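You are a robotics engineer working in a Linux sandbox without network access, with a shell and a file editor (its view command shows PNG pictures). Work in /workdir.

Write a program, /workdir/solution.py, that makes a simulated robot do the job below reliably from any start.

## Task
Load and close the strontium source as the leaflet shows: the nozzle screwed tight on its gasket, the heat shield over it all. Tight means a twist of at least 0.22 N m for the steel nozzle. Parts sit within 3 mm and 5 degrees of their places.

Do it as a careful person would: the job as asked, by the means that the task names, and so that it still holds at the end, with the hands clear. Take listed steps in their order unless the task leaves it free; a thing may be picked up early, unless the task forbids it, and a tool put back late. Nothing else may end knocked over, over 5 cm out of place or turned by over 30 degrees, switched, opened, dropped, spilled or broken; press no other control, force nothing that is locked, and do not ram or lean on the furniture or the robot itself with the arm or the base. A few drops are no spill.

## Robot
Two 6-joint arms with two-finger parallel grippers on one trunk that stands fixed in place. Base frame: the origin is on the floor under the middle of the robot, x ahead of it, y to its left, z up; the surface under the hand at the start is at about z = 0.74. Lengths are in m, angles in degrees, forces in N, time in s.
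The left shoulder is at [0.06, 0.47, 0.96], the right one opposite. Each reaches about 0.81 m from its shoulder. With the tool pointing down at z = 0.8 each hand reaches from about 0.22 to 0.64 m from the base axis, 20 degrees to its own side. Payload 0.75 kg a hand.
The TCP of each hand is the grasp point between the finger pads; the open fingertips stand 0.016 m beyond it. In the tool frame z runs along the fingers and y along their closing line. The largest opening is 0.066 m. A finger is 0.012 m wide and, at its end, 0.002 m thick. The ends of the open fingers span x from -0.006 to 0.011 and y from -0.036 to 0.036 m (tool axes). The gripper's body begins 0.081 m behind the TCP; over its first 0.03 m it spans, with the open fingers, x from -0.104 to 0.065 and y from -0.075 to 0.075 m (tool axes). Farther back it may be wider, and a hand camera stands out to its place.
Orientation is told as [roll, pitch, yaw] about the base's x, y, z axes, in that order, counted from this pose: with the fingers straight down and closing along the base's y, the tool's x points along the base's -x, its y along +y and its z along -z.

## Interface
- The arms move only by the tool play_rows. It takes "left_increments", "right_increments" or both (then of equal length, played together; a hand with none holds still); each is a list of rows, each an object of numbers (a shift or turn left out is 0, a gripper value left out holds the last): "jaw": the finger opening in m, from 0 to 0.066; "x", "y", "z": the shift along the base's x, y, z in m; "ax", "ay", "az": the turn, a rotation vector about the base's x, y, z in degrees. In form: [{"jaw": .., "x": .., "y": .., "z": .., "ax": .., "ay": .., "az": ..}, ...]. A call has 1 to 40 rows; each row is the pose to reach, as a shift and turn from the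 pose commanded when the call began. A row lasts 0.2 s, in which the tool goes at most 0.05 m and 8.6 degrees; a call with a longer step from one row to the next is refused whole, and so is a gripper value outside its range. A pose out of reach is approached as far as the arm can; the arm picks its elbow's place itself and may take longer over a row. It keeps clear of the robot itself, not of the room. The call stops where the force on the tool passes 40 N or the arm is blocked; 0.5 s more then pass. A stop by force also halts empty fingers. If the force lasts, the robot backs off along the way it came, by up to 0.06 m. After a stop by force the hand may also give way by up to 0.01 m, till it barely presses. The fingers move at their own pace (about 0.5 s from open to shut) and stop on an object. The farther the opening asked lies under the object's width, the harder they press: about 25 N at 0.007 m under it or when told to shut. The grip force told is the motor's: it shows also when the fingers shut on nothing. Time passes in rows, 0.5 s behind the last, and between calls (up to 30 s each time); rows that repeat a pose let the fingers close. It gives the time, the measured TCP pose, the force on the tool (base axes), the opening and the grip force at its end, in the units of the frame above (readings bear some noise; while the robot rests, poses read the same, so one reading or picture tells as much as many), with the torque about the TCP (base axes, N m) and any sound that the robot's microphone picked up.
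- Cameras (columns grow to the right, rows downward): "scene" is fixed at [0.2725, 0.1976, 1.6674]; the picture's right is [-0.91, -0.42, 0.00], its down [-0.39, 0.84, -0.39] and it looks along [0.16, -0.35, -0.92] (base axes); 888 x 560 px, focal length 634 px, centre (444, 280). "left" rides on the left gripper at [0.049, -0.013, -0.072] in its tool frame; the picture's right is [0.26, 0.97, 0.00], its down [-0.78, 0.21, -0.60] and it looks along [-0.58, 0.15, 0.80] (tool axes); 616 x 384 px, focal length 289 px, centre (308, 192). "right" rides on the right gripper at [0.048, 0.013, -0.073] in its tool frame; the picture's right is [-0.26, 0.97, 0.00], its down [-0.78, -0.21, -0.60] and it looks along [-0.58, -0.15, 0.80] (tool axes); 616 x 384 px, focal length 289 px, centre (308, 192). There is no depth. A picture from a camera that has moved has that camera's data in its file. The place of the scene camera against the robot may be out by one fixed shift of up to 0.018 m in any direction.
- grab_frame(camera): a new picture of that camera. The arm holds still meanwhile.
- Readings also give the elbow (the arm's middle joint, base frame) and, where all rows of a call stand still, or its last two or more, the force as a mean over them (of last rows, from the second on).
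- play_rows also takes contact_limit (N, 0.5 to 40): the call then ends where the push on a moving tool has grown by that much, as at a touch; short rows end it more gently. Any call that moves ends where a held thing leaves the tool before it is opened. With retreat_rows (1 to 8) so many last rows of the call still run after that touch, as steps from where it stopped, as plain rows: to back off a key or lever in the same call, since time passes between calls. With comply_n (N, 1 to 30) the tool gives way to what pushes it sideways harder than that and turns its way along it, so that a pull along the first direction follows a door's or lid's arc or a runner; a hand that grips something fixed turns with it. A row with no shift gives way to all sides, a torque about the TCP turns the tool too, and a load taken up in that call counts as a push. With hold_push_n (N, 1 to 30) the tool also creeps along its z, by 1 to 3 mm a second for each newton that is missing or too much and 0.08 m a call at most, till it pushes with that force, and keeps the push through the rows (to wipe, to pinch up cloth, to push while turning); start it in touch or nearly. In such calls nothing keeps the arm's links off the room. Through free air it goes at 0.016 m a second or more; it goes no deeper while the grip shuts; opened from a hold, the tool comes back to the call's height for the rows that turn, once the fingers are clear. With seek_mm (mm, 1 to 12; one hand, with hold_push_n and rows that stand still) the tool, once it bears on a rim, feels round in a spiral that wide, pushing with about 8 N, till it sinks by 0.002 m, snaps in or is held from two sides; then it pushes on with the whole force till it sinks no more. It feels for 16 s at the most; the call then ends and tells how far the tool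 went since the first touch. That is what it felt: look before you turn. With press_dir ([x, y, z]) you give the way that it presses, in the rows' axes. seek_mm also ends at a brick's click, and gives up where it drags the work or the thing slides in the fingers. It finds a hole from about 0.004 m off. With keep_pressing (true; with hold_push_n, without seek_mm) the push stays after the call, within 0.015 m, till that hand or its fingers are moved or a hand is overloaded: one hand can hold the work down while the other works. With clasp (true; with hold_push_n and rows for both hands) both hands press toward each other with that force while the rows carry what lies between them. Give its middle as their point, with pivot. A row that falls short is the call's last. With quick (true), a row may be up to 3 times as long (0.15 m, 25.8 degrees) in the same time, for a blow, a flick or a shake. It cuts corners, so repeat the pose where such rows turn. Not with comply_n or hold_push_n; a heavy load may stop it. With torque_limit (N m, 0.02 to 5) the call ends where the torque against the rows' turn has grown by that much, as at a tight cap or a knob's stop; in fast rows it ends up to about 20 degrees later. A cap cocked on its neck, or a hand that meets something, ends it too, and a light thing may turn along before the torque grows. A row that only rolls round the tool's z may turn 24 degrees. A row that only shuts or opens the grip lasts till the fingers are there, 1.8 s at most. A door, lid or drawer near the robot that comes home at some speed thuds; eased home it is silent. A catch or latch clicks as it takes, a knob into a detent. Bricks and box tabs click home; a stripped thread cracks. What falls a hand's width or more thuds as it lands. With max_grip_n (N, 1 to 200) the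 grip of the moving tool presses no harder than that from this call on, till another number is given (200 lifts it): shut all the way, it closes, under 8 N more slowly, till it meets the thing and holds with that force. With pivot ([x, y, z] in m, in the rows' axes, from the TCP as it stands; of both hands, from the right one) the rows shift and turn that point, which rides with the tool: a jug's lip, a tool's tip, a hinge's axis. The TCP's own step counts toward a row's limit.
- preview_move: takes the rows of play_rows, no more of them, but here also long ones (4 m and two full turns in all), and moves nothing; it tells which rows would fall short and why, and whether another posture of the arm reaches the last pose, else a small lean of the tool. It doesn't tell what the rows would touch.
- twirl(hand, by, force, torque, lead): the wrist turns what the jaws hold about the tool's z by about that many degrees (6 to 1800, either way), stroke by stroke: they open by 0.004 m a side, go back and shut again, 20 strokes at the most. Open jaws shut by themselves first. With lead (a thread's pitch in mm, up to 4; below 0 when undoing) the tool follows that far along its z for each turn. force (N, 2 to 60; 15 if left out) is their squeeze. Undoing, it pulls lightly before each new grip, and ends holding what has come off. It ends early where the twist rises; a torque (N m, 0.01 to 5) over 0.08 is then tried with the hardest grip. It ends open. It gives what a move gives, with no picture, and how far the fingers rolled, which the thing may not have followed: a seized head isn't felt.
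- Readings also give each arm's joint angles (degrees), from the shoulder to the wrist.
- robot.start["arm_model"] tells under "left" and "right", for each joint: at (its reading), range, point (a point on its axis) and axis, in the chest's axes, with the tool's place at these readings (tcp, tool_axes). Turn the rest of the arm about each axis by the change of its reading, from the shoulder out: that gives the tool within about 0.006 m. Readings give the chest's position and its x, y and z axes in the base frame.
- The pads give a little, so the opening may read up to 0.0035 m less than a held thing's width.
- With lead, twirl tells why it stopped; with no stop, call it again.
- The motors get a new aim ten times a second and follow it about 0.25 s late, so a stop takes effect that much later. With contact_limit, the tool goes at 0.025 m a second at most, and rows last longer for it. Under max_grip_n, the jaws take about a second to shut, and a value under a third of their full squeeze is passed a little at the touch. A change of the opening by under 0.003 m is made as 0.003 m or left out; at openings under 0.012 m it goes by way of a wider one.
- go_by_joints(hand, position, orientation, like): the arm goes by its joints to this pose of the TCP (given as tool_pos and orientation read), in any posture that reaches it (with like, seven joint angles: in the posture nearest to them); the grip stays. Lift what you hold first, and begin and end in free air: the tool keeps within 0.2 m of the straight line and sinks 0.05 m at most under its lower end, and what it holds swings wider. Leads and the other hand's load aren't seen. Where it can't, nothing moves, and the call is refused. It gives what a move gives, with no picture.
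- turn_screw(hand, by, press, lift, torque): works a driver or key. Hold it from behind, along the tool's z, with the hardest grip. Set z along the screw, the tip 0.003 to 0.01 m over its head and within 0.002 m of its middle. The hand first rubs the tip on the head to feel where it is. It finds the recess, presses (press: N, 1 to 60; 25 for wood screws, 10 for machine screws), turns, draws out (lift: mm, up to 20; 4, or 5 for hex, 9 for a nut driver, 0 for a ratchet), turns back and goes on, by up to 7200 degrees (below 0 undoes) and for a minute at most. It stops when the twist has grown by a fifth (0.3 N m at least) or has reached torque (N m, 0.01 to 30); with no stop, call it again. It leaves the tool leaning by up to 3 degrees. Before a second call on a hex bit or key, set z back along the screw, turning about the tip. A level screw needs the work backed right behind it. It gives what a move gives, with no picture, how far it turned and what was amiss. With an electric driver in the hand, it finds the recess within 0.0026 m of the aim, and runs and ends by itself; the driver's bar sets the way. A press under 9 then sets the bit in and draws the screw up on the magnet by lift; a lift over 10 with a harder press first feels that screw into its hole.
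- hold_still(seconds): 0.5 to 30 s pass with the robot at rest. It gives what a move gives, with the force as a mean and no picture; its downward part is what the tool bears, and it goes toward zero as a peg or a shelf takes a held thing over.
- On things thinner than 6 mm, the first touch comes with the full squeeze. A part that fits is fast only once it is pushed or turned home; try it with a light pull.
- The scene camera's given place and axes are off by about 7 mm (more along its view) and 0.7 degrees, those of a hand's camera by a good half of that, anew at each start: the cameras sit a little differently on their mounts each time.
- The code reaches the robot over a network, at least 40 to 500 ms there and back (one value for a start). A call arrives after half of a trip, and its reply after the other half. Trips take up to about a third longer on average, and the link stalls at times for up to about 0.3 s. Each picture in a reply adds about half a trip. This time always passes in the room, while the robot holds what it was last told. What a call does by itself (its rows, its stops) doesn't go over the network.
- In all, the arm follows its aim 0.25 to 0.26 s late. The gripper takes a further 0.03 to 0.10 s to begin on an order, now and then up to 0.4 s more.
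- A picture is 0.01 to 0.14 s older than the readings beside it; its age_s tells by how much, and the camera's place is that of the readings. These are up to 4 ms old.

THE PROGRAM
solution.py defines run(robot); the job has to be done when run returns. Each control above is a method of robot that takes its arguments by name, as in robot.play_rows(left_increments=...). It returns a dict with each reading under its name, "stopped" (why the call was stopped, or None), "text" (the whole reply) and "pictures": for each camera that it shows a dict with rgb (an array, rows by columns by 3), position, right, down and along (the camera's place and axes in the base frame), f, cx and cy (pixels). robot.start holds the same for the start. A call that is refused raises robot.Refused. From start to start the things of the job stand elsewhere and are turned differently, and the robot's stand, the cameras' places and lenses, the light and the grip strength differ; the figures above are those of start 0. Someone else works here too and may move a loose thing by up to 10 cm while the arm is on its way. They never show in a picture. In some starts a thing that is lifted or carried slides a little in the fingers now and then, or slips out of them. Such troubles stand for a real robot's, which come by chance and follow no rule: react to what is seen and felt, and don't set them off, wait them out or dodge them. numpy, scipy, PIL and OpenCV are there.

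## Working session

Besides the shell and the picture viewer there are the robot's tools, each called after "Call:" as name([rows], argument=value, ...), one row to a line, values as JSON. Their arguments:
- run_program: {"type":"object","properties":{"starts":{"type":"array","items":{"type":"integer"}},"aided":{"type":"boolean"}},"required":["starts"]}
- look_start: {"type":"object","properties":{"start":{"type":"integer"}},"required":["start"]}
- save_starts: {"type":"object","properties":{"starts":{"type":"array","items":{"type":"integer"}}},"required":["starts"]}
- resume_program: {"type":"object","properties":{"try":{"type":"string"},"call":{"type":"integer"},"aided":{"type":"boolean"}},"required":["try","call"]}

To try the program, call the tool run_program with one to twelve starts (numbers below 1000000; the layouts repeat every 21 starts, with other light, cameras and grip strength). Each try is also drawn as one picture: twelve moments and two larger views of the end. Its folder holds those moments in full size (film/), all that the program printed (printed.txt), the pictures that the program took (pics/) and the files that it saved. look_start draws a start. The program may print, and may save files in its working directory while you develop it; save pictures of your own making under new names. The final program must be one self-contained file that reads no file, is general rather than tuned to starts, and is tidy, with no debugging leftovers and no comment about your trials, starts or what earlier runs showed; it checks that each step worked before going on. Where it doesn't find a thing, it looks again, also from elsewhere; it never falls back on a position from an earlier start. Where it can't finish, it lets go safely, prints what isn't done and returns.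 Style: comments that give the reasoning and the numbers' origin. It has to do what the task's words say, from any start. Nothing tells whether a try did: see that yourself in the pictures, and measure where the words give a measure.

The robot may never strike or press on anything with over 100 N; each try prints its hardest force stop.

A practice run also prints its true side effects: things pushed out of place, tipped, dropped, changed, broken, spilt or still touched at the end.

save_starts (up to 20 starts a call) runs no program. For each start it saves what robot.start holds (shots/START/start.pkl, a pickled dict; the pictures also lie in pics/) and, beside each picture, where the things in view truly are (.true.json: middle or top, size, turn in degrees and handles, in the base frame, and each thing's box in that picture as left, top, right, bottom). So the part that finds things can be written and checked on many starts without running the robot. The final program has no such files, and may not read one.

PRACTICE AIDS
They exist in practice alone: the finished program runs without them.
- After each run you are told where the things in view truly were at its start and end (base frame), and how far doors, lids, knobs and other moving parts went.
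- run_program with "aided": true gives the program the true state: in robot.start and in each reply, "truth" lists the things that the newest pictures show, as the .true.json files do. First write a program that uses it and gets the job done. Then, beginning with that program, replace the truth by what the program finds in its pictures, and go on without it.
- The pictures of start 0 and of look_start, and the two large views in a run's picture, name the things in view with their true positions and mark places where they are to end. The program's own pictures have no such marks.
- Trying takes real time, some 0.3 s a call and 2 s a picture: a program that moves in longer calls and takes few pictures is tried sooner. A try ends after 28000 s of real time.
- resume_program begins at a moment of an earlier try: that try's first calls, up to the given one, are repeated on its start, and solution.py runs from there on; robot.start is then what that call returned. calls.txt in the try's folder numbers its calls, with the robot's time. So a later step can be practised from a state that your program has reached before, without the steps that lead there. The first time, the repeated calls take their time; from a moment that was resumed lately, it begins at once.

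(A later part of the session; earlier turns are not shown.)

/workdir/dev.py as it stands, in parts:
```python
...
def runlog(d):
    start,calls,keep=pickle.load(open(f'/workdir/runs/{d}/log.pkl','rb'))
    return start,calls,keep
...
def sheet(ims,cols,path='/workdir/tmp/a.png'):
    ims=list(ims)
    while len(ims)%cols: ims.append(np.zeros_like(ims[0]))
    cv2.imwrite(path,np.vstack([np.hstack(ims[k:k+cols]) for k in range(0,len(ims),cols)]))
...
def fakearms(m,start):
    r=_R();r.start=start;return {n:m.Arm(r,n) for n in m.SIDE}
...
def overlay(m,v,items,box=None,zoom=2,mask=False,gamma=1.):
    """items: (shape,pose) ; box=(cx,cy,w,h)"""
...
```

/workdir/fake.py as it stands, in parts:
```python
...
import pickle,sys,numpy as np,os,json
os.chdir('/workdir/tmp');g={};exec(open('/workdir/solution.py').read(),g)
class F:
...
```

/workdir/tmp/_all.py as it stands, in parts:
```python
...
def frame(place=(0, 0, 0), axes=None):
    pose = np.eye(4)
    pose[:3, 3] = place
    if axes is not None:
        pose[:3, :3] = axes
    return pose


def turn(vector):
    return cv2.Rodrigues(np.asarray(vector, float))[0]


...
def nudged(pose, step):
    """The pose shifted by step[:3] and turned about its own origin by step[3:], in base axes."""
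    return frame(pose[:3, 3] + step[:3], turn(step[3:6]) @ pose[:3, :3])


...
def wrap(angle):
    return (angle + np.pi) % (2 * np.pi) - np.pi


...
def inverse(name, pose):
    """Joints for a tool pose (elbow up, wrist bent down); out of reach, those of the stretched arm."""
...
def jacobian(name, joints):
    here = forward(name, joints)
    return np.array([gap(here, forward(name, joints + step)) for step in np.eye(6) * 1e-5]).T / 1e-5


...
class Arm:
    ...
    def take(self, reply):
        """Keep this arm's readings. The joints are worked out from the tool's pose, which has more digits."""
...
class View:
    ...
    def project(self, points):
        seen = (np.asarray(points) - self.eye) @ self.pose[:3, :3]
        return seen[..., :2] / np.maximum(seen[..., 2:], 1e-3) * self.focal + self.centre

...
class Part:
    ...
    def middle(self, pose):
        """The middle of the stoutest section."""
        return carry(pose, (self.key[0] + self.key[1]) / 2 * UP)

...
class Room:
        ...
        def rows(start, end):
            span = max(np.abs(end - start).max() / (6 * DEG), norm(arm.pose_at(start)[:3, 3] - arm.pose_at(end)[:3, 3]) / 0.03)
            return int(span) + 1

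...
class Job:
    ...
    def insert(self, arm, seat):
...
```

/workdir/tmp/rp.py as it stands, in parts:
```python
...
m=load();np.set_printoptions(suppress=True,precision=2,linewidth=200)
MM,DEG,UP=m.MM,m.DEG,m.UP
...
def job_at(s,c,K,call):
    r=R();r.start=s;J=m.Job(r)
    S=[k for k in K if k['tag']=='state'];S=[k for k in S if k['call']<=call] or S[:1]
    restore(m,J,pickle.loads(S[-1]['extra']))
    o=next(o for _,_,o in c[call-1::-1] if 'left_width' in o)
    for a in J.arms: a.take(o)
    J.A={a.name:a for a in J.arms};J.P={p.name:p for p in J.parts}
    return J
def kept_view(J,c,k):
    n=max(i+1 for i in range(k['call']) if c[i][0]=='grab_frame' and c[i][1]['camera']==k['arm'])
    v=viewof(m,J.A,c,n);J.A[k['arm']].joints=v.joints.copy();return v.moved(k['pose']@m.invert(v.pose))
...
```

```bash
cd /workdir; python3 - <<'EOF'
import sys; sys.path.insert(0,'/workdir/tmp')
from rp import *
ims=[]
for d,calls in (('012_start11',(221,235,246,271)),('012_start7',(177,179)),('012_start16',(262,286))):
    s,c,K=runlog(d)
    for k in K:
        if k['tag']=='sight' and k['call'] in calls:
            J=job_at(s,c,K,k['call']);v=kept_view(J,c,k);p=J.P[k['extra'][0]];q=v.project(p.middle(k['extra'][1]))
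            z=overlay(m,v,[(p.shape,k['extra'][1])],(q[0],q[1],130,130),2.5,True);cv2.putText(z,'%s %d'%(d[4:],k['call']),(3,14),0,.5,(0,0,255));ims.append(z)
sheet(ims,4)
EOF
```

```text
(no output)
```

View /workdir/tmp/a.png

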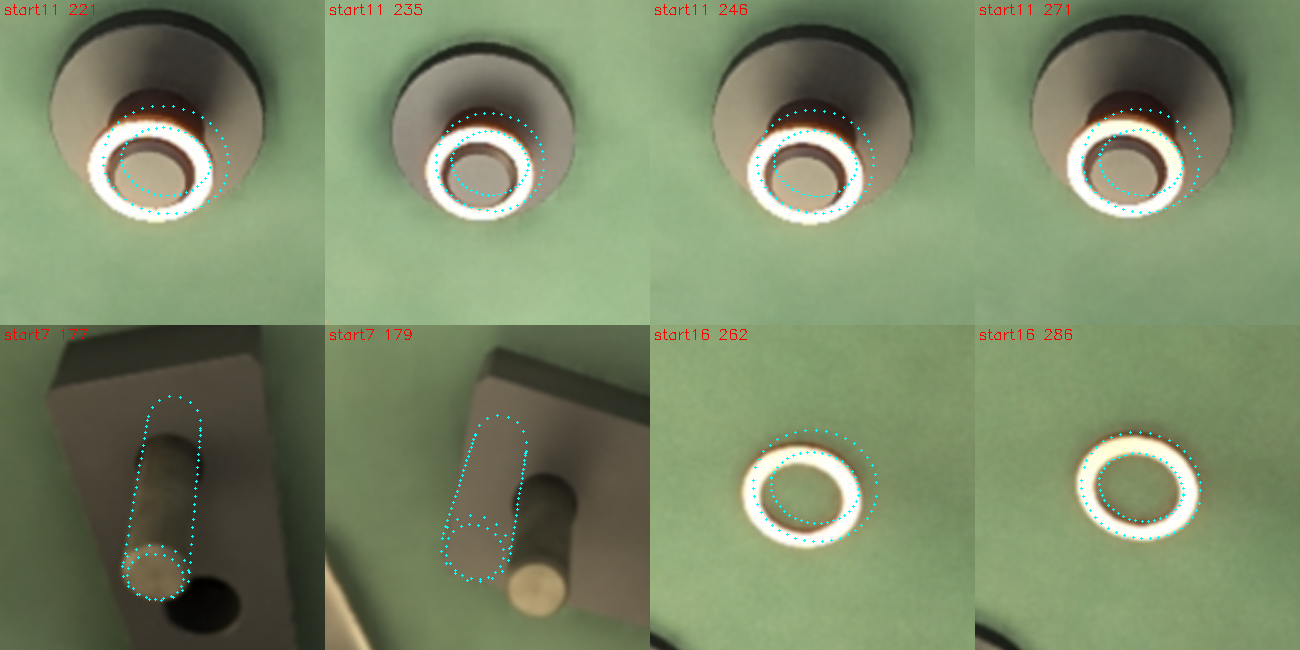

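```bash
cd /workdir/tmp; cat > t_tau.py <<'EOF'
from rp import *
from scipy.optimize import least_squares
def data(d,name):
    s,c,K=runlog(d);a=fakearms(m,s)[name];rows=[];loaded=False
    for i,(n,kw,o) in enumerate(c):
        r=kw.get(name+'_increments')
        if n=='play_rows' and r:
            if o['stopped']: break
            a.aim=m.nudged(a.aim,np.r_[[r[-1][x] for x in 'xyz'],np.array([r[-1]['a'+x] for x in 'xyz'])*DEG]);a.take(o)
            rows.append((i+1,a.joints.copy(),a.aim.copy(),m.jacobian(name,a.joints).T@np.r_[a.force,a.torque],a.squeeze))
    return rows
def grav(q):
    f=q[1]+q[2]-np.pi/2
    return np.array([np.sin(q[1]+m.CRANK),np.cos(f)])
if __name__=='__main__':
  for d in sys.argv[1:]:
    for name in m.SIDE:
        R=[r for r in data(d,name) if r[4]<5]
        Q=np.array([r[1] for r in R]);T=np.array([r[3] for r in R])
        def leads(x): return np.array([m.wrap(m.inverse(name,m.frame(r[2][:3,3]+x[:3]*MM,r[2][:3,:3]@m.turn(x[3:6]*DEG)))-r[1]) for r in R])/DEG
        def fit(x,out=False):
            L=leads(x);res=[];co=[]
            for j in range(6):
                A=np.c_[T[:,j],np.ones(len(R))]
                if j in(1,2): A=np.c_[A,[grav(q) for q in Q]]
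                k=np.linalg.lstsq(A,L[:,j],rcond=None)[0];res.append(L[:,j]-A@k);co.append(k)
            return (np.array(res),co) if out else np.concatenate(res)
        x=least_squares(fit,np.zeros(6),loss='soft_l1',f_scale=.1).x;res,co=fit(x,True)
        print(d,name,len(R),'offset',x,'rms',res.std(1),'\n    ',*co,'\n     tau90',np.percentile(np.abs(T),90,axis=0))
EOF
python3 t_tau.py 012_start11 012_start2 012_start14
```

```text
012_start11 left 152 offset [ 1.7  -1.08 10.09  0.97 -0.62 -8.15] rms [0.24 0.87 0.52 0.16 0.33 0.31] 
     [-0.04  0.14] [ 0.05 -0.6  -0.55 -0.07] [-0.08  0.95 -0.42 -1.65] [-0.23 -0.03] [-0.02  0.26] [-2.08 -7.91] 
     tau90 [0.73 2.43 4.38 0.27 3.61 0.05]
012_start11 right 66 offset [  1.04  -0.68   6.87  -0.74  -0.76 -10.36] rms [0.29 0.7  0.38 0.26 0.37 0.4 ] 
     [-0.11 -0.08] [-0.03 -0.32  0.11 -0.25] [-0.09  0.69 -0.55 -1.24] [-0.15 -0.  ] [-0.01  0.05] [ -4.14 -10.31] 
     tau90 [0.49 1.34 3.51 0.29 2.63 0.05]
012_start2 left 138 offset [ 0.1  -0.45  6.57  0.31 -1.03 -9.72] rms [0.14 0.55 0.24 0.22 0.22 0.26] 
     [-0.02 -0.03] [-0.3   0.15  0.02 -1.25] [-0.09  0.24 -0.39 -0.39] [-0.4  -0.03] [-0.04 -0.  ] [ 0.78 -9.8 ] 
     tau90 [0.69 2.07 3.2  0.23 1.94 0.05]
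012_start2 right 24 offset [  3.71  -1.49  12.76  -0.65  -1.19 -37.58] rms [0.23 0.62 0.25 0.23 0.21 0.22] 
     [ 0.03 -0.27] [-0.05  4.08 -0.42 -4.64] [ 0.01 -4.18 -0.23  3.65] [-0.1  -0.05] [-0.07 -0.02] [ -0.16 -37.83] 
     tau90 [2.02 1.92 3.63 0.25 3.35 0.07]
012_start14 left 39 offset [  1.28   0.19   8.67   1.1   -0.5  -16.37] rms [0.2  0.78 0.23 0.32 0.2  0.35] 
     [0.02 0.16] [-0.13  2.36 -0.4  -3.08] [-0.2  -1.32 -0.22  1.12] [0.11 0.04] [ 0.07 -0.2 ] [ -2.64 -16.27] 
     tau90 [1.08 1.61 3.36 0.42 2.61 0.09]
012_start14 right 48 offset [-0.24  0.22  7.84 -0.64 -0.76  1.3 ] rms [0.19 0.96 0.22 0.24 0.3  0.31] 
     [-0.1   0.01] [-0.1   0.95 -0.18 -2.05] [-0.13 -0.4  -0.13  0.01] [ 0.01 -0.14] [-0.06  0.08] [-0.91  1.41] 
     tau90 [0.87 1.7  4.34 0.3  3.16 0.07]
```

```bash
cd /workdir && wc -l src/*.py && cat build.sh && cat src/a_geom.py src/b_arm.py
```

```text
   170 src/a_geom.py
   212 src/b_arm.py
   353 src/c_vision.py
    52 src/d_calib.py
   271 src/e_parts.py
   197 src/f_room.py
   145 src/g_plan.py
   478 src/h_job.py
    31 src/hook.py
    54 src/z_exp1.py
    35 src/z_exp2.py
    34 src/z_exp3.py
    32 src/z_exp4.py
    26 src/z_exp5.py
    13 src/z_main.py
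    44 src/z_res.py
  2147 total
#!/bin/sh
cd /workdir; cat src/[a-y]_*.py src/$1.py src/hook.py > solution.py; python3 -c "import ast;ast.parse(open('solution.py').read())"
import copy
import itertools
from contextlib import suppress
from functools import partial

import cv2
import numpy as np
from scipy.ndimage import map_coordinates
from scipy.sparse.csgraph import dijkstra
from scipy.spatial.transform import Rotation

MM = 0.001
DEG = np.pi / 180
UP = np.array([0.0, 0.0, 1.0])
TABLE = 0.74


class Trouble(Exception):
    """A step has gone wrong; the text says how."""


# ---------------------------------------------------------------- geometry
# Poses are 4 x 4 matrices, lengths are in m and angles in radians.

def frame(place=(0, 0, 0), axes=None):
    pose = np.eye(4)
    pose[:3, 3] = place
    if axes is not None:
        pose[:3, :3] = axes
    return pose


def turn(vector):
    return cv2.Rodrigues(np.asarray(vector, float))[0]


def turn_of(axes):
    return Rotation.from_matrix(axes).as_rotvec()


def about_x(angle):
    c, s = np.cos(angle), np.sin(angle)
    return np.array([[1, 0, 0], [0, c, -s], [0, s, c]])


def about_y(angle):
    c, s = np.cos(angle), np.sin(angle)
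    return np.array([[c, 0, s], [0, 1, 0], [-s, 0, c]])


def about_z(angle):
    c, s = np.cos(angle), np.sin(angle)
    return np.array([[c, -s, 0], [s, c, 0], [0, 0, 1]])


def invert(pose):
    return frame(-pose[:3, :3].T @ pose[:3, 3], pose[:3, :3].T)


def carry(pose, points):
    return np.asarray(points) @ pose[:3, :3].T + pose[:3, 3]


def shifted(pose, by):
    return frame(pose[:3, 3] + by, pose[:3, :3])


def nudged(pose, step):
    """The pose shifted by step[:3] and turned about its own origin by step[3:], in base axes."""
    return frame(pose[:3, 3] + step[:3], turn(step[3:6]) @ pose[:3, :3])


def gap(start, end):
    """The step that nudges start into end."""
    return np.r_[end[:3, 3] - start[:3, 3], turn_of(end[:3, :3] @ start[:3, :3].T)]


def near(pose, other, distance, angle):
    step = gap(pose, other)
    return norm(step[:3]) < distance and norm(step[3:]) < angle


def norm(vector):
    return np.linalg.norm(vector, axis=-1)


def unit(vector):
    return vector / np.maximum(norm(vector), 1e-12)[..., None]


def wrap(angle):
    return (angle + np.pi) % (2 * np.pi) - np.pi


def level(azimuth):
    return np.array([np.cos(azimuth), np.sin(azimuth), 0.0])


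def bearing(vector):
    return np.arctan2(vector[1], vector[0])


def tilt_of(pose):
    return np.arccos(np.clip(pose[2, 2], -1, 1))


def righted(pose):
    """The pose turned upright by the shortest way."""
    return nudged(pose, np.r_[0, 0, 0, unit(np.cross(pose[:3, 2], UP)) * tilt_of(pose)])


def spread_about(pose, pivot, sigmas):
    """The covariance of a nudge of the pose, from sigmas of shifts along and turns about a pivot frame's axes."""
    axes = pivot[:3, :3]
    effect = np.block([[axes, np.cross(axes.T, pose[:3, 3] - pivot[:3, 3]).T], [np.zeros((3, 3)), axes]]) * sigmas
    return effect @ effect.T


# -------------------------------------------------------------- kinematics
# Link lengths, shoulder places and ranges are those of robot.start["arm_model"]. Six joints move:
# waist, shoulder, elbow, forearm roll, wrist pitch, wrist roll. The left arm reads its waist and its
# rolls with the opposite sign; here both arms count them alike.

SIDE = {"left": 1, "right": -1}
SHOULDER = {name: np.array([0.06, 0.47 * side, 0.96]) for name, side in SIDE.items()}
UPPER_ARM, CRANK = np.hypot(0.06, 0.3), np.arctan2(0.06, 0.3)
FOREARM, HAND = 0.3, 0.1997
DOWN = np.diag([-1.0, 1.0, -1.0])
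FLANGE = np.array([[0.0, 0, 1], [0, 1, 0], [-1, 0, 0]])


def tool_axes(azimuth, lean):
    """Fingers closing level, tips leaning from straight down toward the azimuth."""
    return about_z(azimuth) @ about_y(-lean) @ DOWN


def elbow_of(name, joints):
    return SHOULDER[name] + about_z(joints[0]) @ about_y(joints[1] + CRANK)[:, 2] * UPPER_ARM


def forward(name, joints):
    forearm = about_z(joints[0]) @ about_y(joints[1] + joints[2] - np.pi / 2)
    axes = forearm @ about_x(joints[3]) @ about_y(joints[4]) @ about_x(joints[5]) @ FLANGE
    return frame(elbow_of(name, joints) + forearm[:, 0] * FOREARM + axes[:, 2] * HAND, axes)


def inverse(name, pose):
    """Joints for a tool pose (elbow up, wrist bent down); out of reach, those of the stretched arm."""
    wrist = pose[:3, 3] - pose[:3, 2] * HAND - SHOULDER[name]
    span = min(norm(wrist), UPPER_ARM + FOREARM - 1e-6)
    rise = np.arccos((UPPER_ARM ** 2 + span ** 2 - FOREARM ** 2) / (2 * UPPER_ARM * span))
    bend = np.arccos((UPPER_ARM ** 2 + FOREARM ** 2 - span ** 2) / (2 * UPPER_ARM * FOREARM))
    waist = bearing(wrist)
    shoulder = np.arctan2(norm(wrist[:2]), wrist[2]) - rise - CRANK
    elbow = np.pi - bend + CRANK
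    rest = (about_z(waist) @ about_y(shoulder + elbow - np.pi / 2)).T @ pose[:3, :3] @ FLANGE.T
    return np.array([waist, shoulder, elbow, np.arctan2(rest[1, 0], -rest[2, 0]),
                     np.arccos(np.clip(rest[0, 0], -1, 1)), np.arctan2(rest[0, 1], rest[0, 2])])


def jacobian(name, joints):
    here = forward(name, joints)
    return np.array([gap(here, forward(name, joints + step)) for step in np.eye(6) * 1e-5]).T / 1e-5


def ease(joints):
    """How far (radians) a posture is from the ends of the ranges, a straight elbow and a straight wrist."""
    low = np.array([-120, -60, 27, -150, 14, -168]) * DEG
    high = np.array([120, 67, 160, 150, 120, 168]) * DEG
    return min((joints - low).min(), (high - joints).min())


# ------------------------------------------------------------------ motion

OPEN = 0.066
# How much each joint is used to aim a part sideways, and a safe share of its dead band to skip when it
# turns round. Forearm roll and wrist pitch have the least friction for their lever.
AIMING = np.array([0.1, 0, 0.1, 1, 1, 0]) ** 2
SLACK = np.array([0, 0, 0, 0.08, 0.15, 0]) * DEG


class Friction:
    """A Kalman filter for how far each joint's aim must lead the joint to move it.

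    Friction holds a joint until its aim leaves a dead band. The state is the shift and turn between the
    commanded pose and this program's idea of it (6), the bands' middles (6) and their half widths (6).
    The starting values are typical ones from stepping the joints to and fro; every move refines them.
    """

    def __init__(self, name):
        self.name = name
        self.state = np.r_[0, 0, 5 * MM, 0, 0, 0, np.array([0, -1.1, -0.2, 0, -0.1, 0]) * DEG,
                           np.array([0.15, 1.3, 0.45, 0.2, 0.25, 0.2]) * DEG]
        self.doubt = np.diag(np.r_[[4 * MM] * 3, [0.8 * DEG] * 3, np.array([0.1, 0.6, 0.5, 0.2, 0.3, 0.1]) * DEG,
                                   np.array([0.1, 0.3, 0.2, 0.15, 0.15, 0.15]) * DEG] ** 2)

    def slope(self, joints, way):
        spin = np.eye(6)
        spin[3:, 3:] = forward(self.name, joints)[:3, :3]
        return np.hstack([-np.linalg.solve(jacobian(self.name, joints), spin), np.eye(6), np.diag(way)])

    def lead(self, joints, way):
        """The lead at which the joints go this way (+1 or -1 each)."""
        return self.slope(joints, way) @ self.state

    def unsettle(self, amount):
        """Sag and friction change with posture and load; amount 1 stands for a wholly new posture."""
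        drift = np.r_[np.zeros(6), 0.15, 0.7, 0.7, 0.2, 0.35, 0.15, 0.04, 0.2, 0.12, 0.05, 0.06, 0.04] * DEG
        self.doubt += np.diag(drift ** 2) * min(amount, 1)

    def lose_aim(self):
        self.state[:6] = 0
        self.doubt[:6], self.doubt[:, :6] = 0, 0
        self.doubt[:6, :6] = np.diag([8 * MM] * 3 + [1.5 * DEG] * 3) ** 2

    def learn(self, joints, way, lead, noise):
        """Joints that have just moved freely rest at the edge of their bands."""
        moved = way != 0
        slope = self.slope(joints, way)[moved]
        gain = self.doubt @ slope.T @ np.linalg.inv(slope @ self.doubt @ slope.T + np.diag(noise[moved] ** 2))
        self.state += gain @ (lead[moved] - slope @ self.state)
        self.doubt -= gain @ slope @ self.doubt


class Arm:
    """One arm: its readings, its calibration and moves that allow for the joints' friction."""

    def __init__(self, robot, name):
        self.robot, self.name = robot, name
        self.zero = np.zeros(6)                  # true joint angle minus its reading
        self.friction = Friction(name)
        self.take(robot.start)
        self.aim = forward(name, self.joints)    # the pose last commanded, which rows count from
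        self.jaw = self.width
        self.given_mount = invert(self.aim) @ View(robot.start["pictures"][name]).pose
        self.mount = self.given_mount            # the camera in the tool frame
        self.part = self.hold = None             # the part in the fingers, and its pose in the tool frame

    def take(self, reply):
        """Keep this arm's readings. The joints are worked out from the tool's pose, which has more digits."""
        name = self.name
        axes = Rotation.from_euler("xyz", reply[name + "_orientation"], degrees=True).as_matrix() @ DOWN
        self.joints = inverse(name, frame(reply[name + "_tool_pos"], axes))
        self.force = np.array(reply[name + "_wrist_force"])
        self.torque = np.array(reply[name + "_wrist_torque"])
        self.width = reply[name + "_width"]
        self.squeeze = reply[name + "_finger_force"]
        self.reply = reply

    @property
    def pose(self):
        """Where the tool truly is."""
        return self.pose_at(self.joints)

    @property
    def lead(self):
        """How far each joint's aim is ahead of its reading."""
        return wrap(inverse(self.name, self.aim) - self.joints)

    def pose_at(self, joints):
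        return forward(self.name, joints + self.zero)

    def joints_for(self, pose):
        return inverse(self.name, pose) - self.zero

    def play(self, aims, jaw=None, **options):
        """Command these joint aims, a row each; steps too long for a row are cut up."""
        poses, last = [], inverse(self.name, self.aim)
        for aim in aims:
            count = 1
            while True:
                part = [forward(self.name, last + (aim - last) * (k + 1) / count) for k in range(count)]
                steps = np.array([gap(a, b) for a, b in zip([poses[-1] if poses else self.aim] + part, part)])
                if norm(steps[:, :3]).max() < 0.048 and norm(steps[:, 3:]).max() < 8.3 * DEG:
                    break
                count += 1
            poses += part
            last = aim
        if jaw is not None:
            self.jaw = float(np.clip(jaw, 0, OPEN))
        while poses:
            # A call takes 40 rows, and its rotation vectors must stay well under half a turn.
            steps = [gap(self.aim, pose) for pose in poses[:40]]
            count = next((k for k, step in enumerate(steps) if norm(step[3:]) > 150 * DEG), len(steps))
            rows = [dict(zip(("x", "y", "z", "ax", "ay", "az"), np.r_[step[:3], step[3:] / DEG].tolist()))
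                    for step in steps[:count]]
            if jaw is not None:
                rows[0]["jaw"] = self.jaw
            try:
                self.take(self.robot.play_rows(**{self.name + "_increments": rows}, **options))
            except self.robot.Refused as refusal:
                raise Trouble("a move of the %s arm was refused: %s" % (self.name, refusal))
            if self.reply["stopped"]:
                self.aim = forward(self.name, self.joints)
                self.friction.lose_aim()
                LOG('STOP', self.reply["stopped"])
                raise Trouble("the %s arm was stopped: %s" % (self.name, self.reply["stopped"]))
            self.aim, poses = poses[count - 1], poses[count:]

    def follow(self, path, jaw=None, free=True, rest=1, **options):
        """Move through these joint readings. Each joint's aim leads it by its dead band, in the way it goes."""
        start, lead = self.joints, self.lead
        aims, anchor, way, run = [], start.copy(), np.zeros(6), np.zeros(6)
        for joints in path:
            step = np.where(np.abs(joints - anchor) > 0.02 * DEG, joints - anchor, 0)
            run = np.where(step * way < 0, 0, run) + np.abs(step)
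            way, anchor = np.where(step != 0, np.sign(step), way), anchor + step
            before, lead = lead, np.where(way != 0, self.friction.lead(joints, way), lead)
            if not aims and len(path) > 1 and np.abs(lead - before).max() > 0.5 * DEG:
                aims.append(start + lead)        # cross the bands first, so that all joints set off together
            aims.append(joints + lead)
        self.play(aims + aims[-1:] * rest, jaw, **options)
        self.friction.unsettle(np.abs(self.joints - start).max() / (40 * DEG))
        if free:
            went = ((self.joints - start) * way > 0.1 * DEG) | (run > 1.5 * DEG)
            speed = np.abs(path[-1] - (path[-2] if len(path) > 1 else start))
            self.friction.learn(self.joints, way * went, self.lead, 0.04 * DEG + 0.03 * speed)

    def glide(self, pose):
        """Go to a pose by the joints' shortest way, which must be known to be free."""
        goal = self.joints_for(pose)
        self.follow(list(np.linspace(self.joints, goal, int(np.abs(goal - self.joints).max() / (6 * DEG)) + 2)[1:]), rest=2)

    def move(self, poses, step, **options):
        """Go through these tool poses in straight lines, by about one step a row."""
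        path = []
        for start, end in zip([self.pose] + poses, poses):
            way = gap(start, end)
            count = int(max(1, np.ceil(norm(way[:3]) / step), np.ceil(norm(way[3:]) / (6 * DEG))))
            path += [self.joints_for(nudged(start, way * (k + 1) / count)) for k in range(count)]
        self.follow(path, **options)

    def thread(self, point, mouth, depth):
        """Lower a point of the tool through a mouth just below it, until it is that deep or meets something.

        From rest the joints stick and then jump, the heavy ones by a millimetre or more. So the light wrist
        joints do the aiming, and the shoulder alone, whose arc is nearly upright here, does the lowering.
        """
        way, stalled = np.zeros(6), 0
        falling = self.friction.lead(self.joints, np.ones(6))[1]     # the lead at which the shoulder goes down
        step = np.eye(6)[1] * max(falling - 0.5 * DEG - self.lead[1], 0)
        for _ in range(60):
            tip, slope = carry(self.pose, point), jacobian(self.name, self.joints + self.zero)
            lever = slope[:3] + np.cross(slope[3:].T, tip - self.pose[:3, 3]).T
            over = tip[2] - mouth[2]
            off = (mouth + lever[:, 1] / lever[2, 1] * max(over, 0) - tip)[:2]
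            if over > 1 * MM:
                falling = max(falling, self.lead[1])
            # Leading by 0.8 degrees more than in free air, the shoulder presses with about 3 N.
            pressing = self.lead[1] > falling + 0.8 * DEG
            stalled += pressing
            LOG('        over %.1f off' % (over / MM), (off / MM).round(2), 'lead %.2f' % ((self.lead[1] - falling) / DEG), self.force)
            if over < -depth or stalled > 4:
                return
            if norm(off) > 0.15 * MM:
                shift = unit(off) * np.clip(norm(off), 0.3 * MM, 0.8 * MM)
                aiming = AIMING * (np.linalg.solve(lever[:2] * AIMING @ lever[:2].T, shift) @ lever[:2])
                before, way = way, np.where(np.abs(aiming) * norm(lever.T) > 0.12 * MM, np.sign(aiming), way)
                step += aiming + SLACK * (way - before)
            if not pressing and (norm(off) < 0.35 * MM or not 0 < over < 4.5 * MM):
                step[1] += 0.13 * DEG
            self.play([inverse(self.name, self.aim) + step])
            step = np.zeros(6)

    def relax(self):
        """Stop pushing: bring each joint's aim to the middle of its dead band."""
        self.play([self.joints + self.friction.lead(self.joints, np.zeros(6))])

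    def grip(self, force):
        self.set_jaw(0, max_grip_n=force)

    def set_jaw(self, jaw, **options):
        self.play([inverse(self.name, self.aim)] * 2, jaw, **options)

    def grips(self, part):
        """The pads give, so the opening reads up to 3.5 mm less than a held part's width."""
        return -5 * MM < self.width - part.grip_width < 2.5 * MM

    def look(self):
        view = View(self.robot.grab_frame(camera=self.name)["pictures"][self.name], self)
        self.joints = view.joints.copy()         # the picture's readings are the newest
        return view
```

```bash
cd /workdir && cat src/c_vision.py src/d_calib.py
```

```text
# ------------------------------------------------------------------ vision

# A finger in the tool frame, with y counted from its inner face; fitted to hand-camera pictures at several
# openings. Its outline there is made of three straight edges (start, direction, length, way out): the ridge
# on the camera's side, the tip and the far edge of the inner face. Two convex pieces cover all of it.
FINGER_EDGES = [((9.6, 2.3, 13.5), (0.2, 0.43, -1), 20, (0.3, 1, 0.3)), ((1, 0, 15.1), (1, 0, 0), 7, (0, 0, 1)),
                ((-1, 0.1, 13.5), (-0.35, 0.1, -1), 34, (-1, 0, 0))]
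FINGER_PIECES = [np.array(piece) * MM for piece in (
    [(0, 0, 15.1), (9.3, 0, 15.1), (9.3, 1.9, 15.1), (0, 1.9, 15.1),
     (22, 6, -50), (22, 30, -50), (-23, 6, -50), (-23, 30, -50)],
    [(x, y, z) for x, z in ((18, -30), (26, -42), (29, -52), (25, -62), (-25, -62)) for y in (6, 33)])]


class View:
    """A picture with its camera's pose; that of a hand camera follows the arm's calibration."""

    def __init__(self, picture, arm=None):
        self.rgb = cv2.GaussianBlur(np.asarray(picture["rgb"], np.float32), (0, 0), 0.6)
        self.focal = picture["f"]
        # The given centre counts from the picture's corner, an index from the first pixel's middle.
        self.centre = np.array([picture["cx"], picture["cy"]]) - 0.5
        self.size = np.array(self.rgb.shape[1::-1])
        self.pose = frame(picture["position"], Rotation.from_matrix(
            np.array([picture["right"], picture["down"], picture["along"]]).T).as_matrix())
        self.arm = arm
        self.screens = []                        # functions that tell which points other things hide from an eye
        self.fingers = np.zeros(self.rgb.shape[:2], np.uint8)
        self.maps = {}                           # the colours, worked out once for all copies of the view
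        if arm:
            self.joints, self.width = inverse(arm.name, self.pose @ invert(arm.given_mount)), arm.width
            self.refresh()

    def refresh(self):
        """Take over the arm's present calibration, and mask its fingers."""
        self.tool = self.arm.pose_at(self.joints)
        self.pose = self.tool @ self.arm.mount
        self.fingers[:] = 0
        for bit, side in ((1, -1), (2, 1)):
            mask = np.zeros_like(self.fingers)
            for piece in FINGER_PIECES:
                corners = self.project(carry(self.tool, (piece + [0, self.width / 2, 0]) * [1, side, 1]))
                cv2.fillConvexPoly(mask, cv2.convexHull(np.round(corners).astype(np.int32)), bit)
            self.fingers |= cv2.dilate(mask, np.ones((5, 5), np.uint8))

    def moved(self, motion):
        """The same picture with its camera's pose corrected."""
        view = copy.copy(self)
        view.pose = motion @ self.pose
        if self.arm:
            view.tool = motion @ self.tool
        return view

    @property
    def eye(self):
        return self.pose[:3, 3]

    def project(self, points):
        seen = (np.asarray(points) - self.eye) @ self.pose[:3, :3]
        return seen[..., :2] / np.maximum(seen[..., 2:], 1e-3) * self.focal + self.centre

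    def ray(self, pixels):
        flat = (np.asarray(pixels, float) - self.centre) / self.focal
        return np.concatenate([flat, np.ones_like(flat[..., :1])], -1) @ self.pose[:3, :3].T

    def on_level(self, pixels, height):
        ray = self.ray(pixels)
        return self.eye + ray * ((height - self.eye[2]) / np.minimum(ray[..., 2:], -1e-3))

    def shows(self, points):
        """Which points lie in the picture and not behind a finger or a screen."""
        pixels = self.project(points)
        clear = ((pixels > 3) & (pixels < self.size - 4)).all(-1)
        if self.arm:
            covered = self.pick(pixels, self.fingers)
            across = carry(invert(self.tool), points)[..., 1]
            for bit, side in ((1, -1), (2, 1)):
                outside = np.maximum(side * across, side * self.arm.mount[1, 3]) > self.width / 2
                clear &= ~(outside & (covered & bit > 0))
        for hides in self.screens:
            clear &= ~hides(points, self.eye)
        return clear

    def sample(self, pixels, image=None):
        image = self.rgb if image is None else image
        where = [pixels[..., 1], pixels[..., 0]]
        if image.ndim == 2:
            return map_coordinates(image, where, order=1, mode="nearest")
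        return np.stack([self.sample(pixels, image[..., k]) for k in range(image.shape[2])], -1)

    def pick(self, pixels, image):
        """The nearest pixels' values, zero outside the picture."""
        index = np.clip(pixels + 0.5, 0, self.size - 1).astype(np.int32)
        return image[index[..., 1], index[..., 0]] * (np.abs(pixels - index).max(-1) < 1)

    def grain(self, blur):
        """Edge direction as a complex number of twice the normal's angle, of length 1 on any clear edge."""
        across, down = (cv2.Sobel(self.rgb, -1, *order) / 8 for order in ((1, 0), (0, 1)))
        field = ((across + 1j * down) ** 2).sum(-1)
        field = field / (np.abs(field) + 60) * (self.fingers == 0)
        return cv2.GaussianBlur(field.real, (0, 0), blur) + 1j * cv2.GaussianBlur(field.imag, (0, 0), blur)

    @property
    def colours(self):
        """How well each pixel fits each colour (0 to 1). The green mat tells the light's cast and strength."""
        if self.maps:
            return self.maps
        red, green, blue = np.moveaxis(np.log(self.rgb + 4), -1, 0)
        warmth, blueness = red - green, blue - green
        mat = (warmth < min(np.percentile(warmth, 4) + 0.12, -0.03)) & (blueness < -0.05) & (green > 3.7)
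        if mat.sum() < 500:
            mat = warmth <= np.percentile(warmth, 4)
        # In white light the mat has 0.3 less red and 0.25 less blue than green, on this log scale.
        warmth, blueness = warmth - np.median(warmth[mat]) - 0.3, blueness - np.median(blueness[mat]) - 0.25
        light = green - np.median(green[mat])

        def ramp(value, zero, one):
            return np.clip((value - zero) / (one - zero), 0, 1)

        bare = ramp(warmth, -0.2, -0.1)
        grey = bare * ramp(warmth, 0.3, 0.15) * ramp(blueness, -0.6, -0.4)
        maps = {"bare": bare, "red": ramp(warmth, 0.3, 0.7) * ramp(blueness + 0.3 * warmth, -0.3, -0.1),
                "copper": ramp(warmth, 0.1, 0.25) * ramp(blueness + 0.3 * warmth, -0.05, -0.2),
                "brass": ramp(warmth, -0.15, 0) * ramp(blueness, -0.4, -0.65), "white": grey * ramp(light, -0.1, 0.3),
                "steel": grey * ramp(light, -0.6, -0.25), "olive": grey * ramp(light, -0.55, -0.15),
                "black": grey * ramp(light, -0.1, -0.4)}
        self.maps.update({colour: fit * (self.fingers == 0) for colour, fit in maps.items()})
        return self.maps


# How the colour changes across an edge, going outward. ANY takes whichever change is strongest.
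ANY = (0.0, 0.0, 0.0)
DARK = (0.58, 0.58, 0.58)
BRIGHT = (-0.58, -0.58, -0.58)
WARM = (-1.0, 0.5, 0.5)


def edge(points, along, outward, change):
    """Samples of an edge, a row each: place, direction of the edge, way out of the thing, colour change."""
    return np.hstack([np.broadcast_to(part, np.shape(points)) for part in (points, along, outward, change)])


def circle(centre, radius, count, change=ANY):
    angle = (np.arange(count) + 0.5) * 2 * np.pi / count
    out = np.c_[np.cos(angle), np.sin(angle), np.zeros(count)]
    return edge(np.asarray(centre) + radius * out, np.cross(UP, out), out, change)


def flanks(eye, radius, low, high, count, change=ANY):
    """The two lines where the sight grazes an upright cylinder."""
    if norm(eye[:2]) < radius * 1.05:
        return np.zeros((0, 12))
    heights = (low + (high - low) * (np.arange(count) + 0.5) / count)[:, None] * UP
    outs = [level(bearing(eye) + side * np.arccos(radius / norm(eye[:2]))) for side in (-1, 1)]
    return np.vstack([edge(heights + radius * out, UP, out, change) for out in outs])


def behind(points, eye, radius, low, high, centre=(0, 0)):
    """Which points an upright cylinder hides from the eye."""
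    sight = eye - points
    start = points[..., :2] - centre
    rise = np.where(np.abs(sight[..., 2]) < 1e-9, 1e-9, sight[..., 2])
    ends = np.clip([(low - points[..., 2]) / rise, (high - points[..., 2]) / rise], 0, 1)
    first, last = ends.min(0), ends.max(0)
    nearest = np.clip(-(start * sight[..., :2]).sum(-1) / ((sight[..., :2] ** 2).sum(-1) + 1e-12), first, last)
    return (last > first + 1e-4) & (norm(start + nearest[..., None] * sight[..., :2]) < radius)


def outline(view, shape, pose):
    """A shape's visible edge samples in a view: points in the base frame, pixels, outward normals, changes."""
    rows = shape(carry(invert(pose), view.eye))
    points = carry(pose, rows[:, :3])
    pixels = view.project(points)
    along = unit(view.project(points + rows[:, 3:6] @ pose[:3, :3].T * 1e-4) - pixels)
    normals = np.c_[along[:, 1], -along[:, 0]]
    out = view.project(points + rows[:, 6:9] @ pose[:3, :3].T * 1e-4) - pixels
    normals *= np.where((out * normals).sum(1) < 0, -1, 1)[:, None]
    keep = view.shows(points)
    return points[keep], pixels[keep], normals[keep], rows[keep, 9:]


def find_edges(view, pixels, normals, changes, reach):
    """How far along its normal each sample's edge lies (pixels), and whether there is one."""
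    steps = np.arange(-reach - 1, reach + 1.01, 0.5)
    colours = view.sample(pixels[:, None] + steps[:, None] * normals[:, None])
    slope, steps = colours[:, 2:] - colours[:, :-2], steps[1:-1]
    score = np.where(changes.any(1)[:, None], (slope * changes[:, None]).sum(-1), norm(slope))
    peak = np.zeros_like(score)
    peak[:, 1:-1] = score[:, 1:-1] * (score[:, 1:-1] >= np.maximum(score[:, 2:], score[:, :-2]))
    best = np.clip((peak * np.exp(-0.5 * (steps / reach) ** 2)).argmax(1), 1, len(steps) - 2)
    index = np.arange(len(pixels))
    before, top, after = (score[index, best + k] for k in (-1, 0, 1))
    offset = steps[best] + 0.25 * (before - after) / np.minimum(before - 2 * top + after, -1e-6)
    return offset, peak[index, best] > 5      # grain alone changes by less than 5 grey levels a pixel


def edge_scores(view, shape, pose, shifts, grain):
    """For each shift of the pose, how well the picture's edges run along the shape's (about 0 to 1)."""
    points, _, normals, _ = outline(view, shape, pose)
    if not len(points):
        return np.zeros(len(shifts))
    facing = (normals[:, 0] - 1j * normals[:, 1]) ** 2
    return np.concatenate([(view.pick(view.project(points + part[:, None]), grain) * facing).real.mean(1)
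                           for part in np.array_split(shifts, len(shifts) // 2000 + 1)])


def peaks(places, scores, apart, count):
    """The indices of the best scores whose places lie well apart."""
    scores, best = np.array(scores), []
    while len(best) < count and np.isfinite(scores.max()):
        best.append(scores.argmax())
        scores[norm(places - places[best[-1]]) < apart] = -np.inf
    return best


def grid(radius, step):
    """Level shifts that fill a disc."""
    line = np.arange(-np.ceil(radius / step), np.ceil(radius / step) + 1) * step
    shifts = np.stack(np.meshgrid(line, line, [0.0]), -1).reshape(-1, 3)
    return shifts[norm(shifts) <= radius + 1e-9]


class Fit:
    """A fitted pose, its information matrix, and the share of the shape's edges found where they belong."""

    def __init__(self, pose, information, share, count):
        self.pose, self.information, self.share, self.count = pose, information, share, count

    @property
    def place(self):
        return self.pose[:3, 3]


def fit_shape(views, shape, pose, spread, reaches=(6, 4, 3, 2, 2), expected=None):
    """Move a shape until its edges lie on those of the pictures.

    spread: how far each of the six parts of the pose may be from the expected pose (one sigma).
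    """
    expected = pose if expected is None else expected
    prior = np.diag(1 / np.square(spread)) if np.ndim(spread) == 1 else np.linalg.inv(spread)
    for reach in reaches:
        slopes, offsets, total = [np.zeros((0, 6))], [np.zeros(0)], 0
        for view in views:
            points, pixels, normals, changes = outline(view, shape, pose)
            if len(points):
                offset, found = find_edges(view, pixels, normals, changes, reach)
                pull = np.stack([((view.project(points + step) - pixels) * normals).sum(1)
                                 for step in np.eye(3) * 1e-5], 1) / 1e-5
                slopes.append(np.hstack([pull, np.cross(points - pose[:3, 3], pull)])[found])
                offsets.append(offset[found])
                total += len(points)
        slope, offset = np.vstack(slopes), np.concatenate(offsets)
        # Neighbouring samples share their errors, so each counts as if it were a pixel or more off.
        sigma, step, away = max(1.0, reach / 2), np.zeros(6), gap(expected, pose)
        for scale in (reach, reach / 2, reach / 4, reach / 4, reach / 4):
            weight = 1 / (1 + ((offset - slope @ step) / scale) ** 2) / sigma ** 2
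            information = slope.T * weight @ slope
            step = np.linalg.solve(information + prior, slope.T * weight @ offset - prior @ away)
        pose = nudged(pose, step)
    good = (np.abs(offset - slope @ step) < 0.8).sum()
    return Fit(pose, information, good / max(total, 1), total)


def finger_shape(width):
    rows = []
    for start, direction, length, outward in FINGER_EDGES:
        points = (np.array(start) + np.outer(np.linspace(0, length, 4 + length // 2), direction)) * MM + [0, width / 2, 0]
        for mirror in ([1, -1, 1], [1, 1, 1]):
            rows.append(edge(points * mirror, unit(np.multiply(direction, mirror)), np.multiply(outward, mirror), ANY))
    return lambda eye: np.vstack(rows)


def fit_fingers(view, search):
    """Fit the empty fingers in a hand camera's view; the fit's pose is the tool's."""
    bare, shape, pose = copy.copy(view), finger_shape(view.width), view.tool
    bare.fingers = np.zeros_like(view.fingers)
    if search:
        # A camera sits up to 9 mm across its line of sight and 16 mm along it from its given place.
        shifts = np.vstack([grid(10 * MM, 0.8 * MM) + depth * MM * UP for depth in range(-16, 17)]) @ view.pose[:3, :3].T
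        pose = shifted(pose, shifts[edge_scores(bare, shape, pose, shifts, bare.grain(1.5)).argmax()])
    return fit_shape([bare], shape, pose, [2 * MM] * 3 + [0.4 * DEG] * 3, (4, 3, 2, 2))


# ------------------------------------------------------------------ source
# Sizes measured in calibrated hand-camera pictures. The source's frame lies in the middle of the
# copper body's top face, its y axis through the two heater holes.

BODY_RADIUS, BODY_HEIGHT, BODY_TOP = 35 * MM, 36.3 * MM, TABLE + 74 * MM
NECK_RADIUS, NECK_HEIGHT, BORE_RADIUS = 13.35 * MM, 14.2 * MM, 9.2 * MM
HOLES = np.array([[0, -27.25, 0], [0, 27.25, 0]]) * MM
FLANGE_RADIUS, PLATE_RADIUS, PLATE_HEIGHT = 51.5 * MM, 85 * MM, 16 * MM
DOTS = np.array([46 * MM * level(k * np.pi / 4) - BODY_HEIGHT * UP for k in range(8)])


def source_shape(eye, marks=True):
    """The source's edges; without its marks (holes and dots) it looks the same however it is turned."""
    foot = circle(-BODY_HEIGHT * UP, BODY_RADIUS, 50, WARM)
    flange = np.vstack([circle(-BODY_HEIGHT * UP, FLANGE_RADIUS, 40)] + [circle(dot, 3 * MM, 8, DARK) for dot in DOTS if marks])
    rows = np.vstack([circle((0, 0, 0), BODY_RADIUS, 60), foot[((eye - foot[:, :3]) * foot[:, 6:9]).sum(1) > 0],
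                      flanks(eye, BODY_RADIUS, -BODY_HEIGHT, 0, 6, WARM),
                      flange[~behind(flange[:, :3], eye, BODY_RADIUS + 1.5 * MM, -BODY_HEIGHT, 0)]]
                     + [circle(hole, 4.05 * MM, 10, DARK) for hole in HOLES if marks])
    rows = rows[~behind(rows[:, :3], eye, NECK_RADIUS + 1.5 * MM, 0, NECK_HEIGHT)]
    return np.vstack([rows, circle(NECK_HEIGHT * UP, NECK_RADIUS, 24), circle(NECK_HEIGHT * UP, BORE_RADIUS, 18, DARK)])


def plain_source_shape(eye):
    return source_shape(eye, marks=False)


def source_turn(view, pose):
    """Turn the source's pose about its axis until the two holes and the flange's dots fall on dark spots."""
    grey = view.rgb.mean(-1)
    size = 3 * MM / norm(pose[:3, 3] - view.eye) * view.focal
    spots = cv2.GaussianBlur(grey, (0, 0), size * 0.5) - cv2.GaussianBlur(grey, (0, 0), size * 1.5)

    def darkness(angle):
        turned = pose @ frame(axes=about_z(angle))
        eye, marks = carry(invert(turned), view.eye), np.vstack([HOLES, HOLES, DOTS])
        marks = marks[~behind(marks, eye, BODY_RADIUS, -BODY_HEIGHT, 0) & ~behind(marks, eye, NECK_RADIUS, 0, NECK_HEIGHT)]
        return view.sample(view.project(carry(turned, marks)), spots).sum()

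    return pose @ frame(axes=about_z(min(np.arange(-90, 90, 1.5) * DEG, key=darkness)))


def first_source_fit(view, pose):
    """Fit the source in a view whose camera may still be centimetres and several degrees off."""
    sight = pose[:3, 3] - view.eye
    across = grid(0.06, 0.008 * norm(sight)) @ view.pose[:3, :3].T
    shifts = np.vstack([across + sight * farther for farther in np.arange(-0.15, 0.16, 0.03)])
    scores = edge_scores(view, plain_source_shape, pose, shifts, view.grain(2.0))
    fits = []
    for index in peaks(shifts, scores, 0.008, 8):
        start = fit_shape([view], plain_source_shape, shifted(pose, shifts[index]), [0.01] * 3 + [4 * DEG] * 3,
                          (6, 5, 4, 3)).pose
        fits.append(fit_shape([view], source_shape, source_turn(view, start), [0.01] * 3 + [5 * DEG] * 3))
    return max(fits, key=lambda fit: fit.share)


def source_from_above(view):
    """Find the source in the scene picture, anywhere that the hands can work."""
    red, green, blue = np.moveaxis(view.rgb, -1, 0)
    copper = np.clip((red - green) / (red + 20) / 0.25, 0, 1) * np.clip(((red - blue) / (red + 20) - 0.3) / 0.2, 0, 1)
    grain, best = view.grain(1.0), []
    for tile in grid(0.3, 0.08) + [0.47, 0, BODY_TOP]:
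        shifts = grid(0.06, 2 * MM)
        scores = edge_scores(view, plain_source_shape, frame(tile), shifts, grain)
        ring = circle(tile, 25 * MM, 16)[:, :3]
        scores += 0.3 * view.pick(view.project(ring + shifts[:, None]), copper).mean(1)
        best.append((scores.max(), tile + shifts[scores.argmax()]))
    score, place = max(best, key=lambda found: found[0])
    return source_turn(view, frame(place)), score


# ------------------------------------------------------------- calibration

# How far the joints may be from their readings (one sigma): the wrist's rolls are off the most.
ZERO_SPREAD = np.array([1.5, 1.0, 1.0, 3.0, 2.0, 4.0]) * DEG
MOUNT_SPREAD = np.array([4 * MM] * 3 + [0.25 * DEG] * 3)
# The source's height is known; the scene camera tells its place and turn only roughly.
SOURCE_SPREAD = np.array([0.03, 0.03, 0.5 * MM, 10 * DEG])


class Calibration:
    """Finds the joints' offsets, the cameras' mounts and the source's pose from views of source and fingers."""

    def __init__(self, arms, source):
        self.arms, self.sights = arms, []
        self.source = source
        self.values = np.r_[source[:2, 3], BODY_TOP, bearing(source[:3, 0]), np.zeros(24)]
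        self.expected = self.values.copy()

    def add(self, view, fit, fingers=False):
        spin = np.kron(np.eye(2), view.pose[:3, :3].T)
        # The readings' rounding and the joints' creep add about 0.2 mm and 0.08 degrees to each view.
        spread = np.linalg.inv(spin @ fit.information @ spin.T + np.eye(6)) + np.diag([0.2 * MM] * 3 + [0.08 * DEG] * 3) ** 2
        self.sights.append((view.arm, None if fingers else view.joints, invert(view.pose) @ fit.pose,
                            np.linalg.cholesky(np.linalg.inv(spread)).T))

    def unpack(self, values):
        parts = {arm: values[4 + 12 * k:16 + 12 * k] for k, arm in enumerate(self.arms)}
        return frame(values[:3], about_z(values[3])), parts

    def misses(self, values):
        source, parts = self.unpack(values)
        from_tool = {arm: invert(nudged(arm.given_mount, part[6:])) for arm, part in parts.items()}
        rows = []
        for arm, joints, seen, white in self.sights:
            in_tool = np.eye(4) if joints is None else invert(forward(arm.name, joints + parts[arm][:6])) @ source
            rows.append(white @ gap(seen, from_tool[arm] @ in_tool))
        return np.concatenate(rows)

    def solve(self):
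        """Gauss-Newton steps, in which views that disagree with the rest count less and less."""
        prior = np.diag(np.r_[SOURCE_SPREAD, ZERO_SPREAD, MOUNT_SPREAD, ZERO_SPREAD, MOUNT_SPREAD] ** -2.0)
        for tolerance in (1e3, 30, 6, 3, 3):
            miss = self.misses(self.values)
            slope = np.array([self.misses(self.values + step) - miss for step in np.eye(28) * 1e-6]).T / 1e-6
            weight = 1 / (1 + (miss / tolerance) ** 2)
            self.values = self.values - np.linalg.solve(slope.T * weight @ slope + prior,
                                                        slope.T * weight @ miss + prior @ (self.values - self.expected))
        self.source, parts = self.unpack(self.values)
        for arm, part in parts.items():
            arm.zero, arm.mount = part[:6], nudged(arm.given_mount, part[6:])
```

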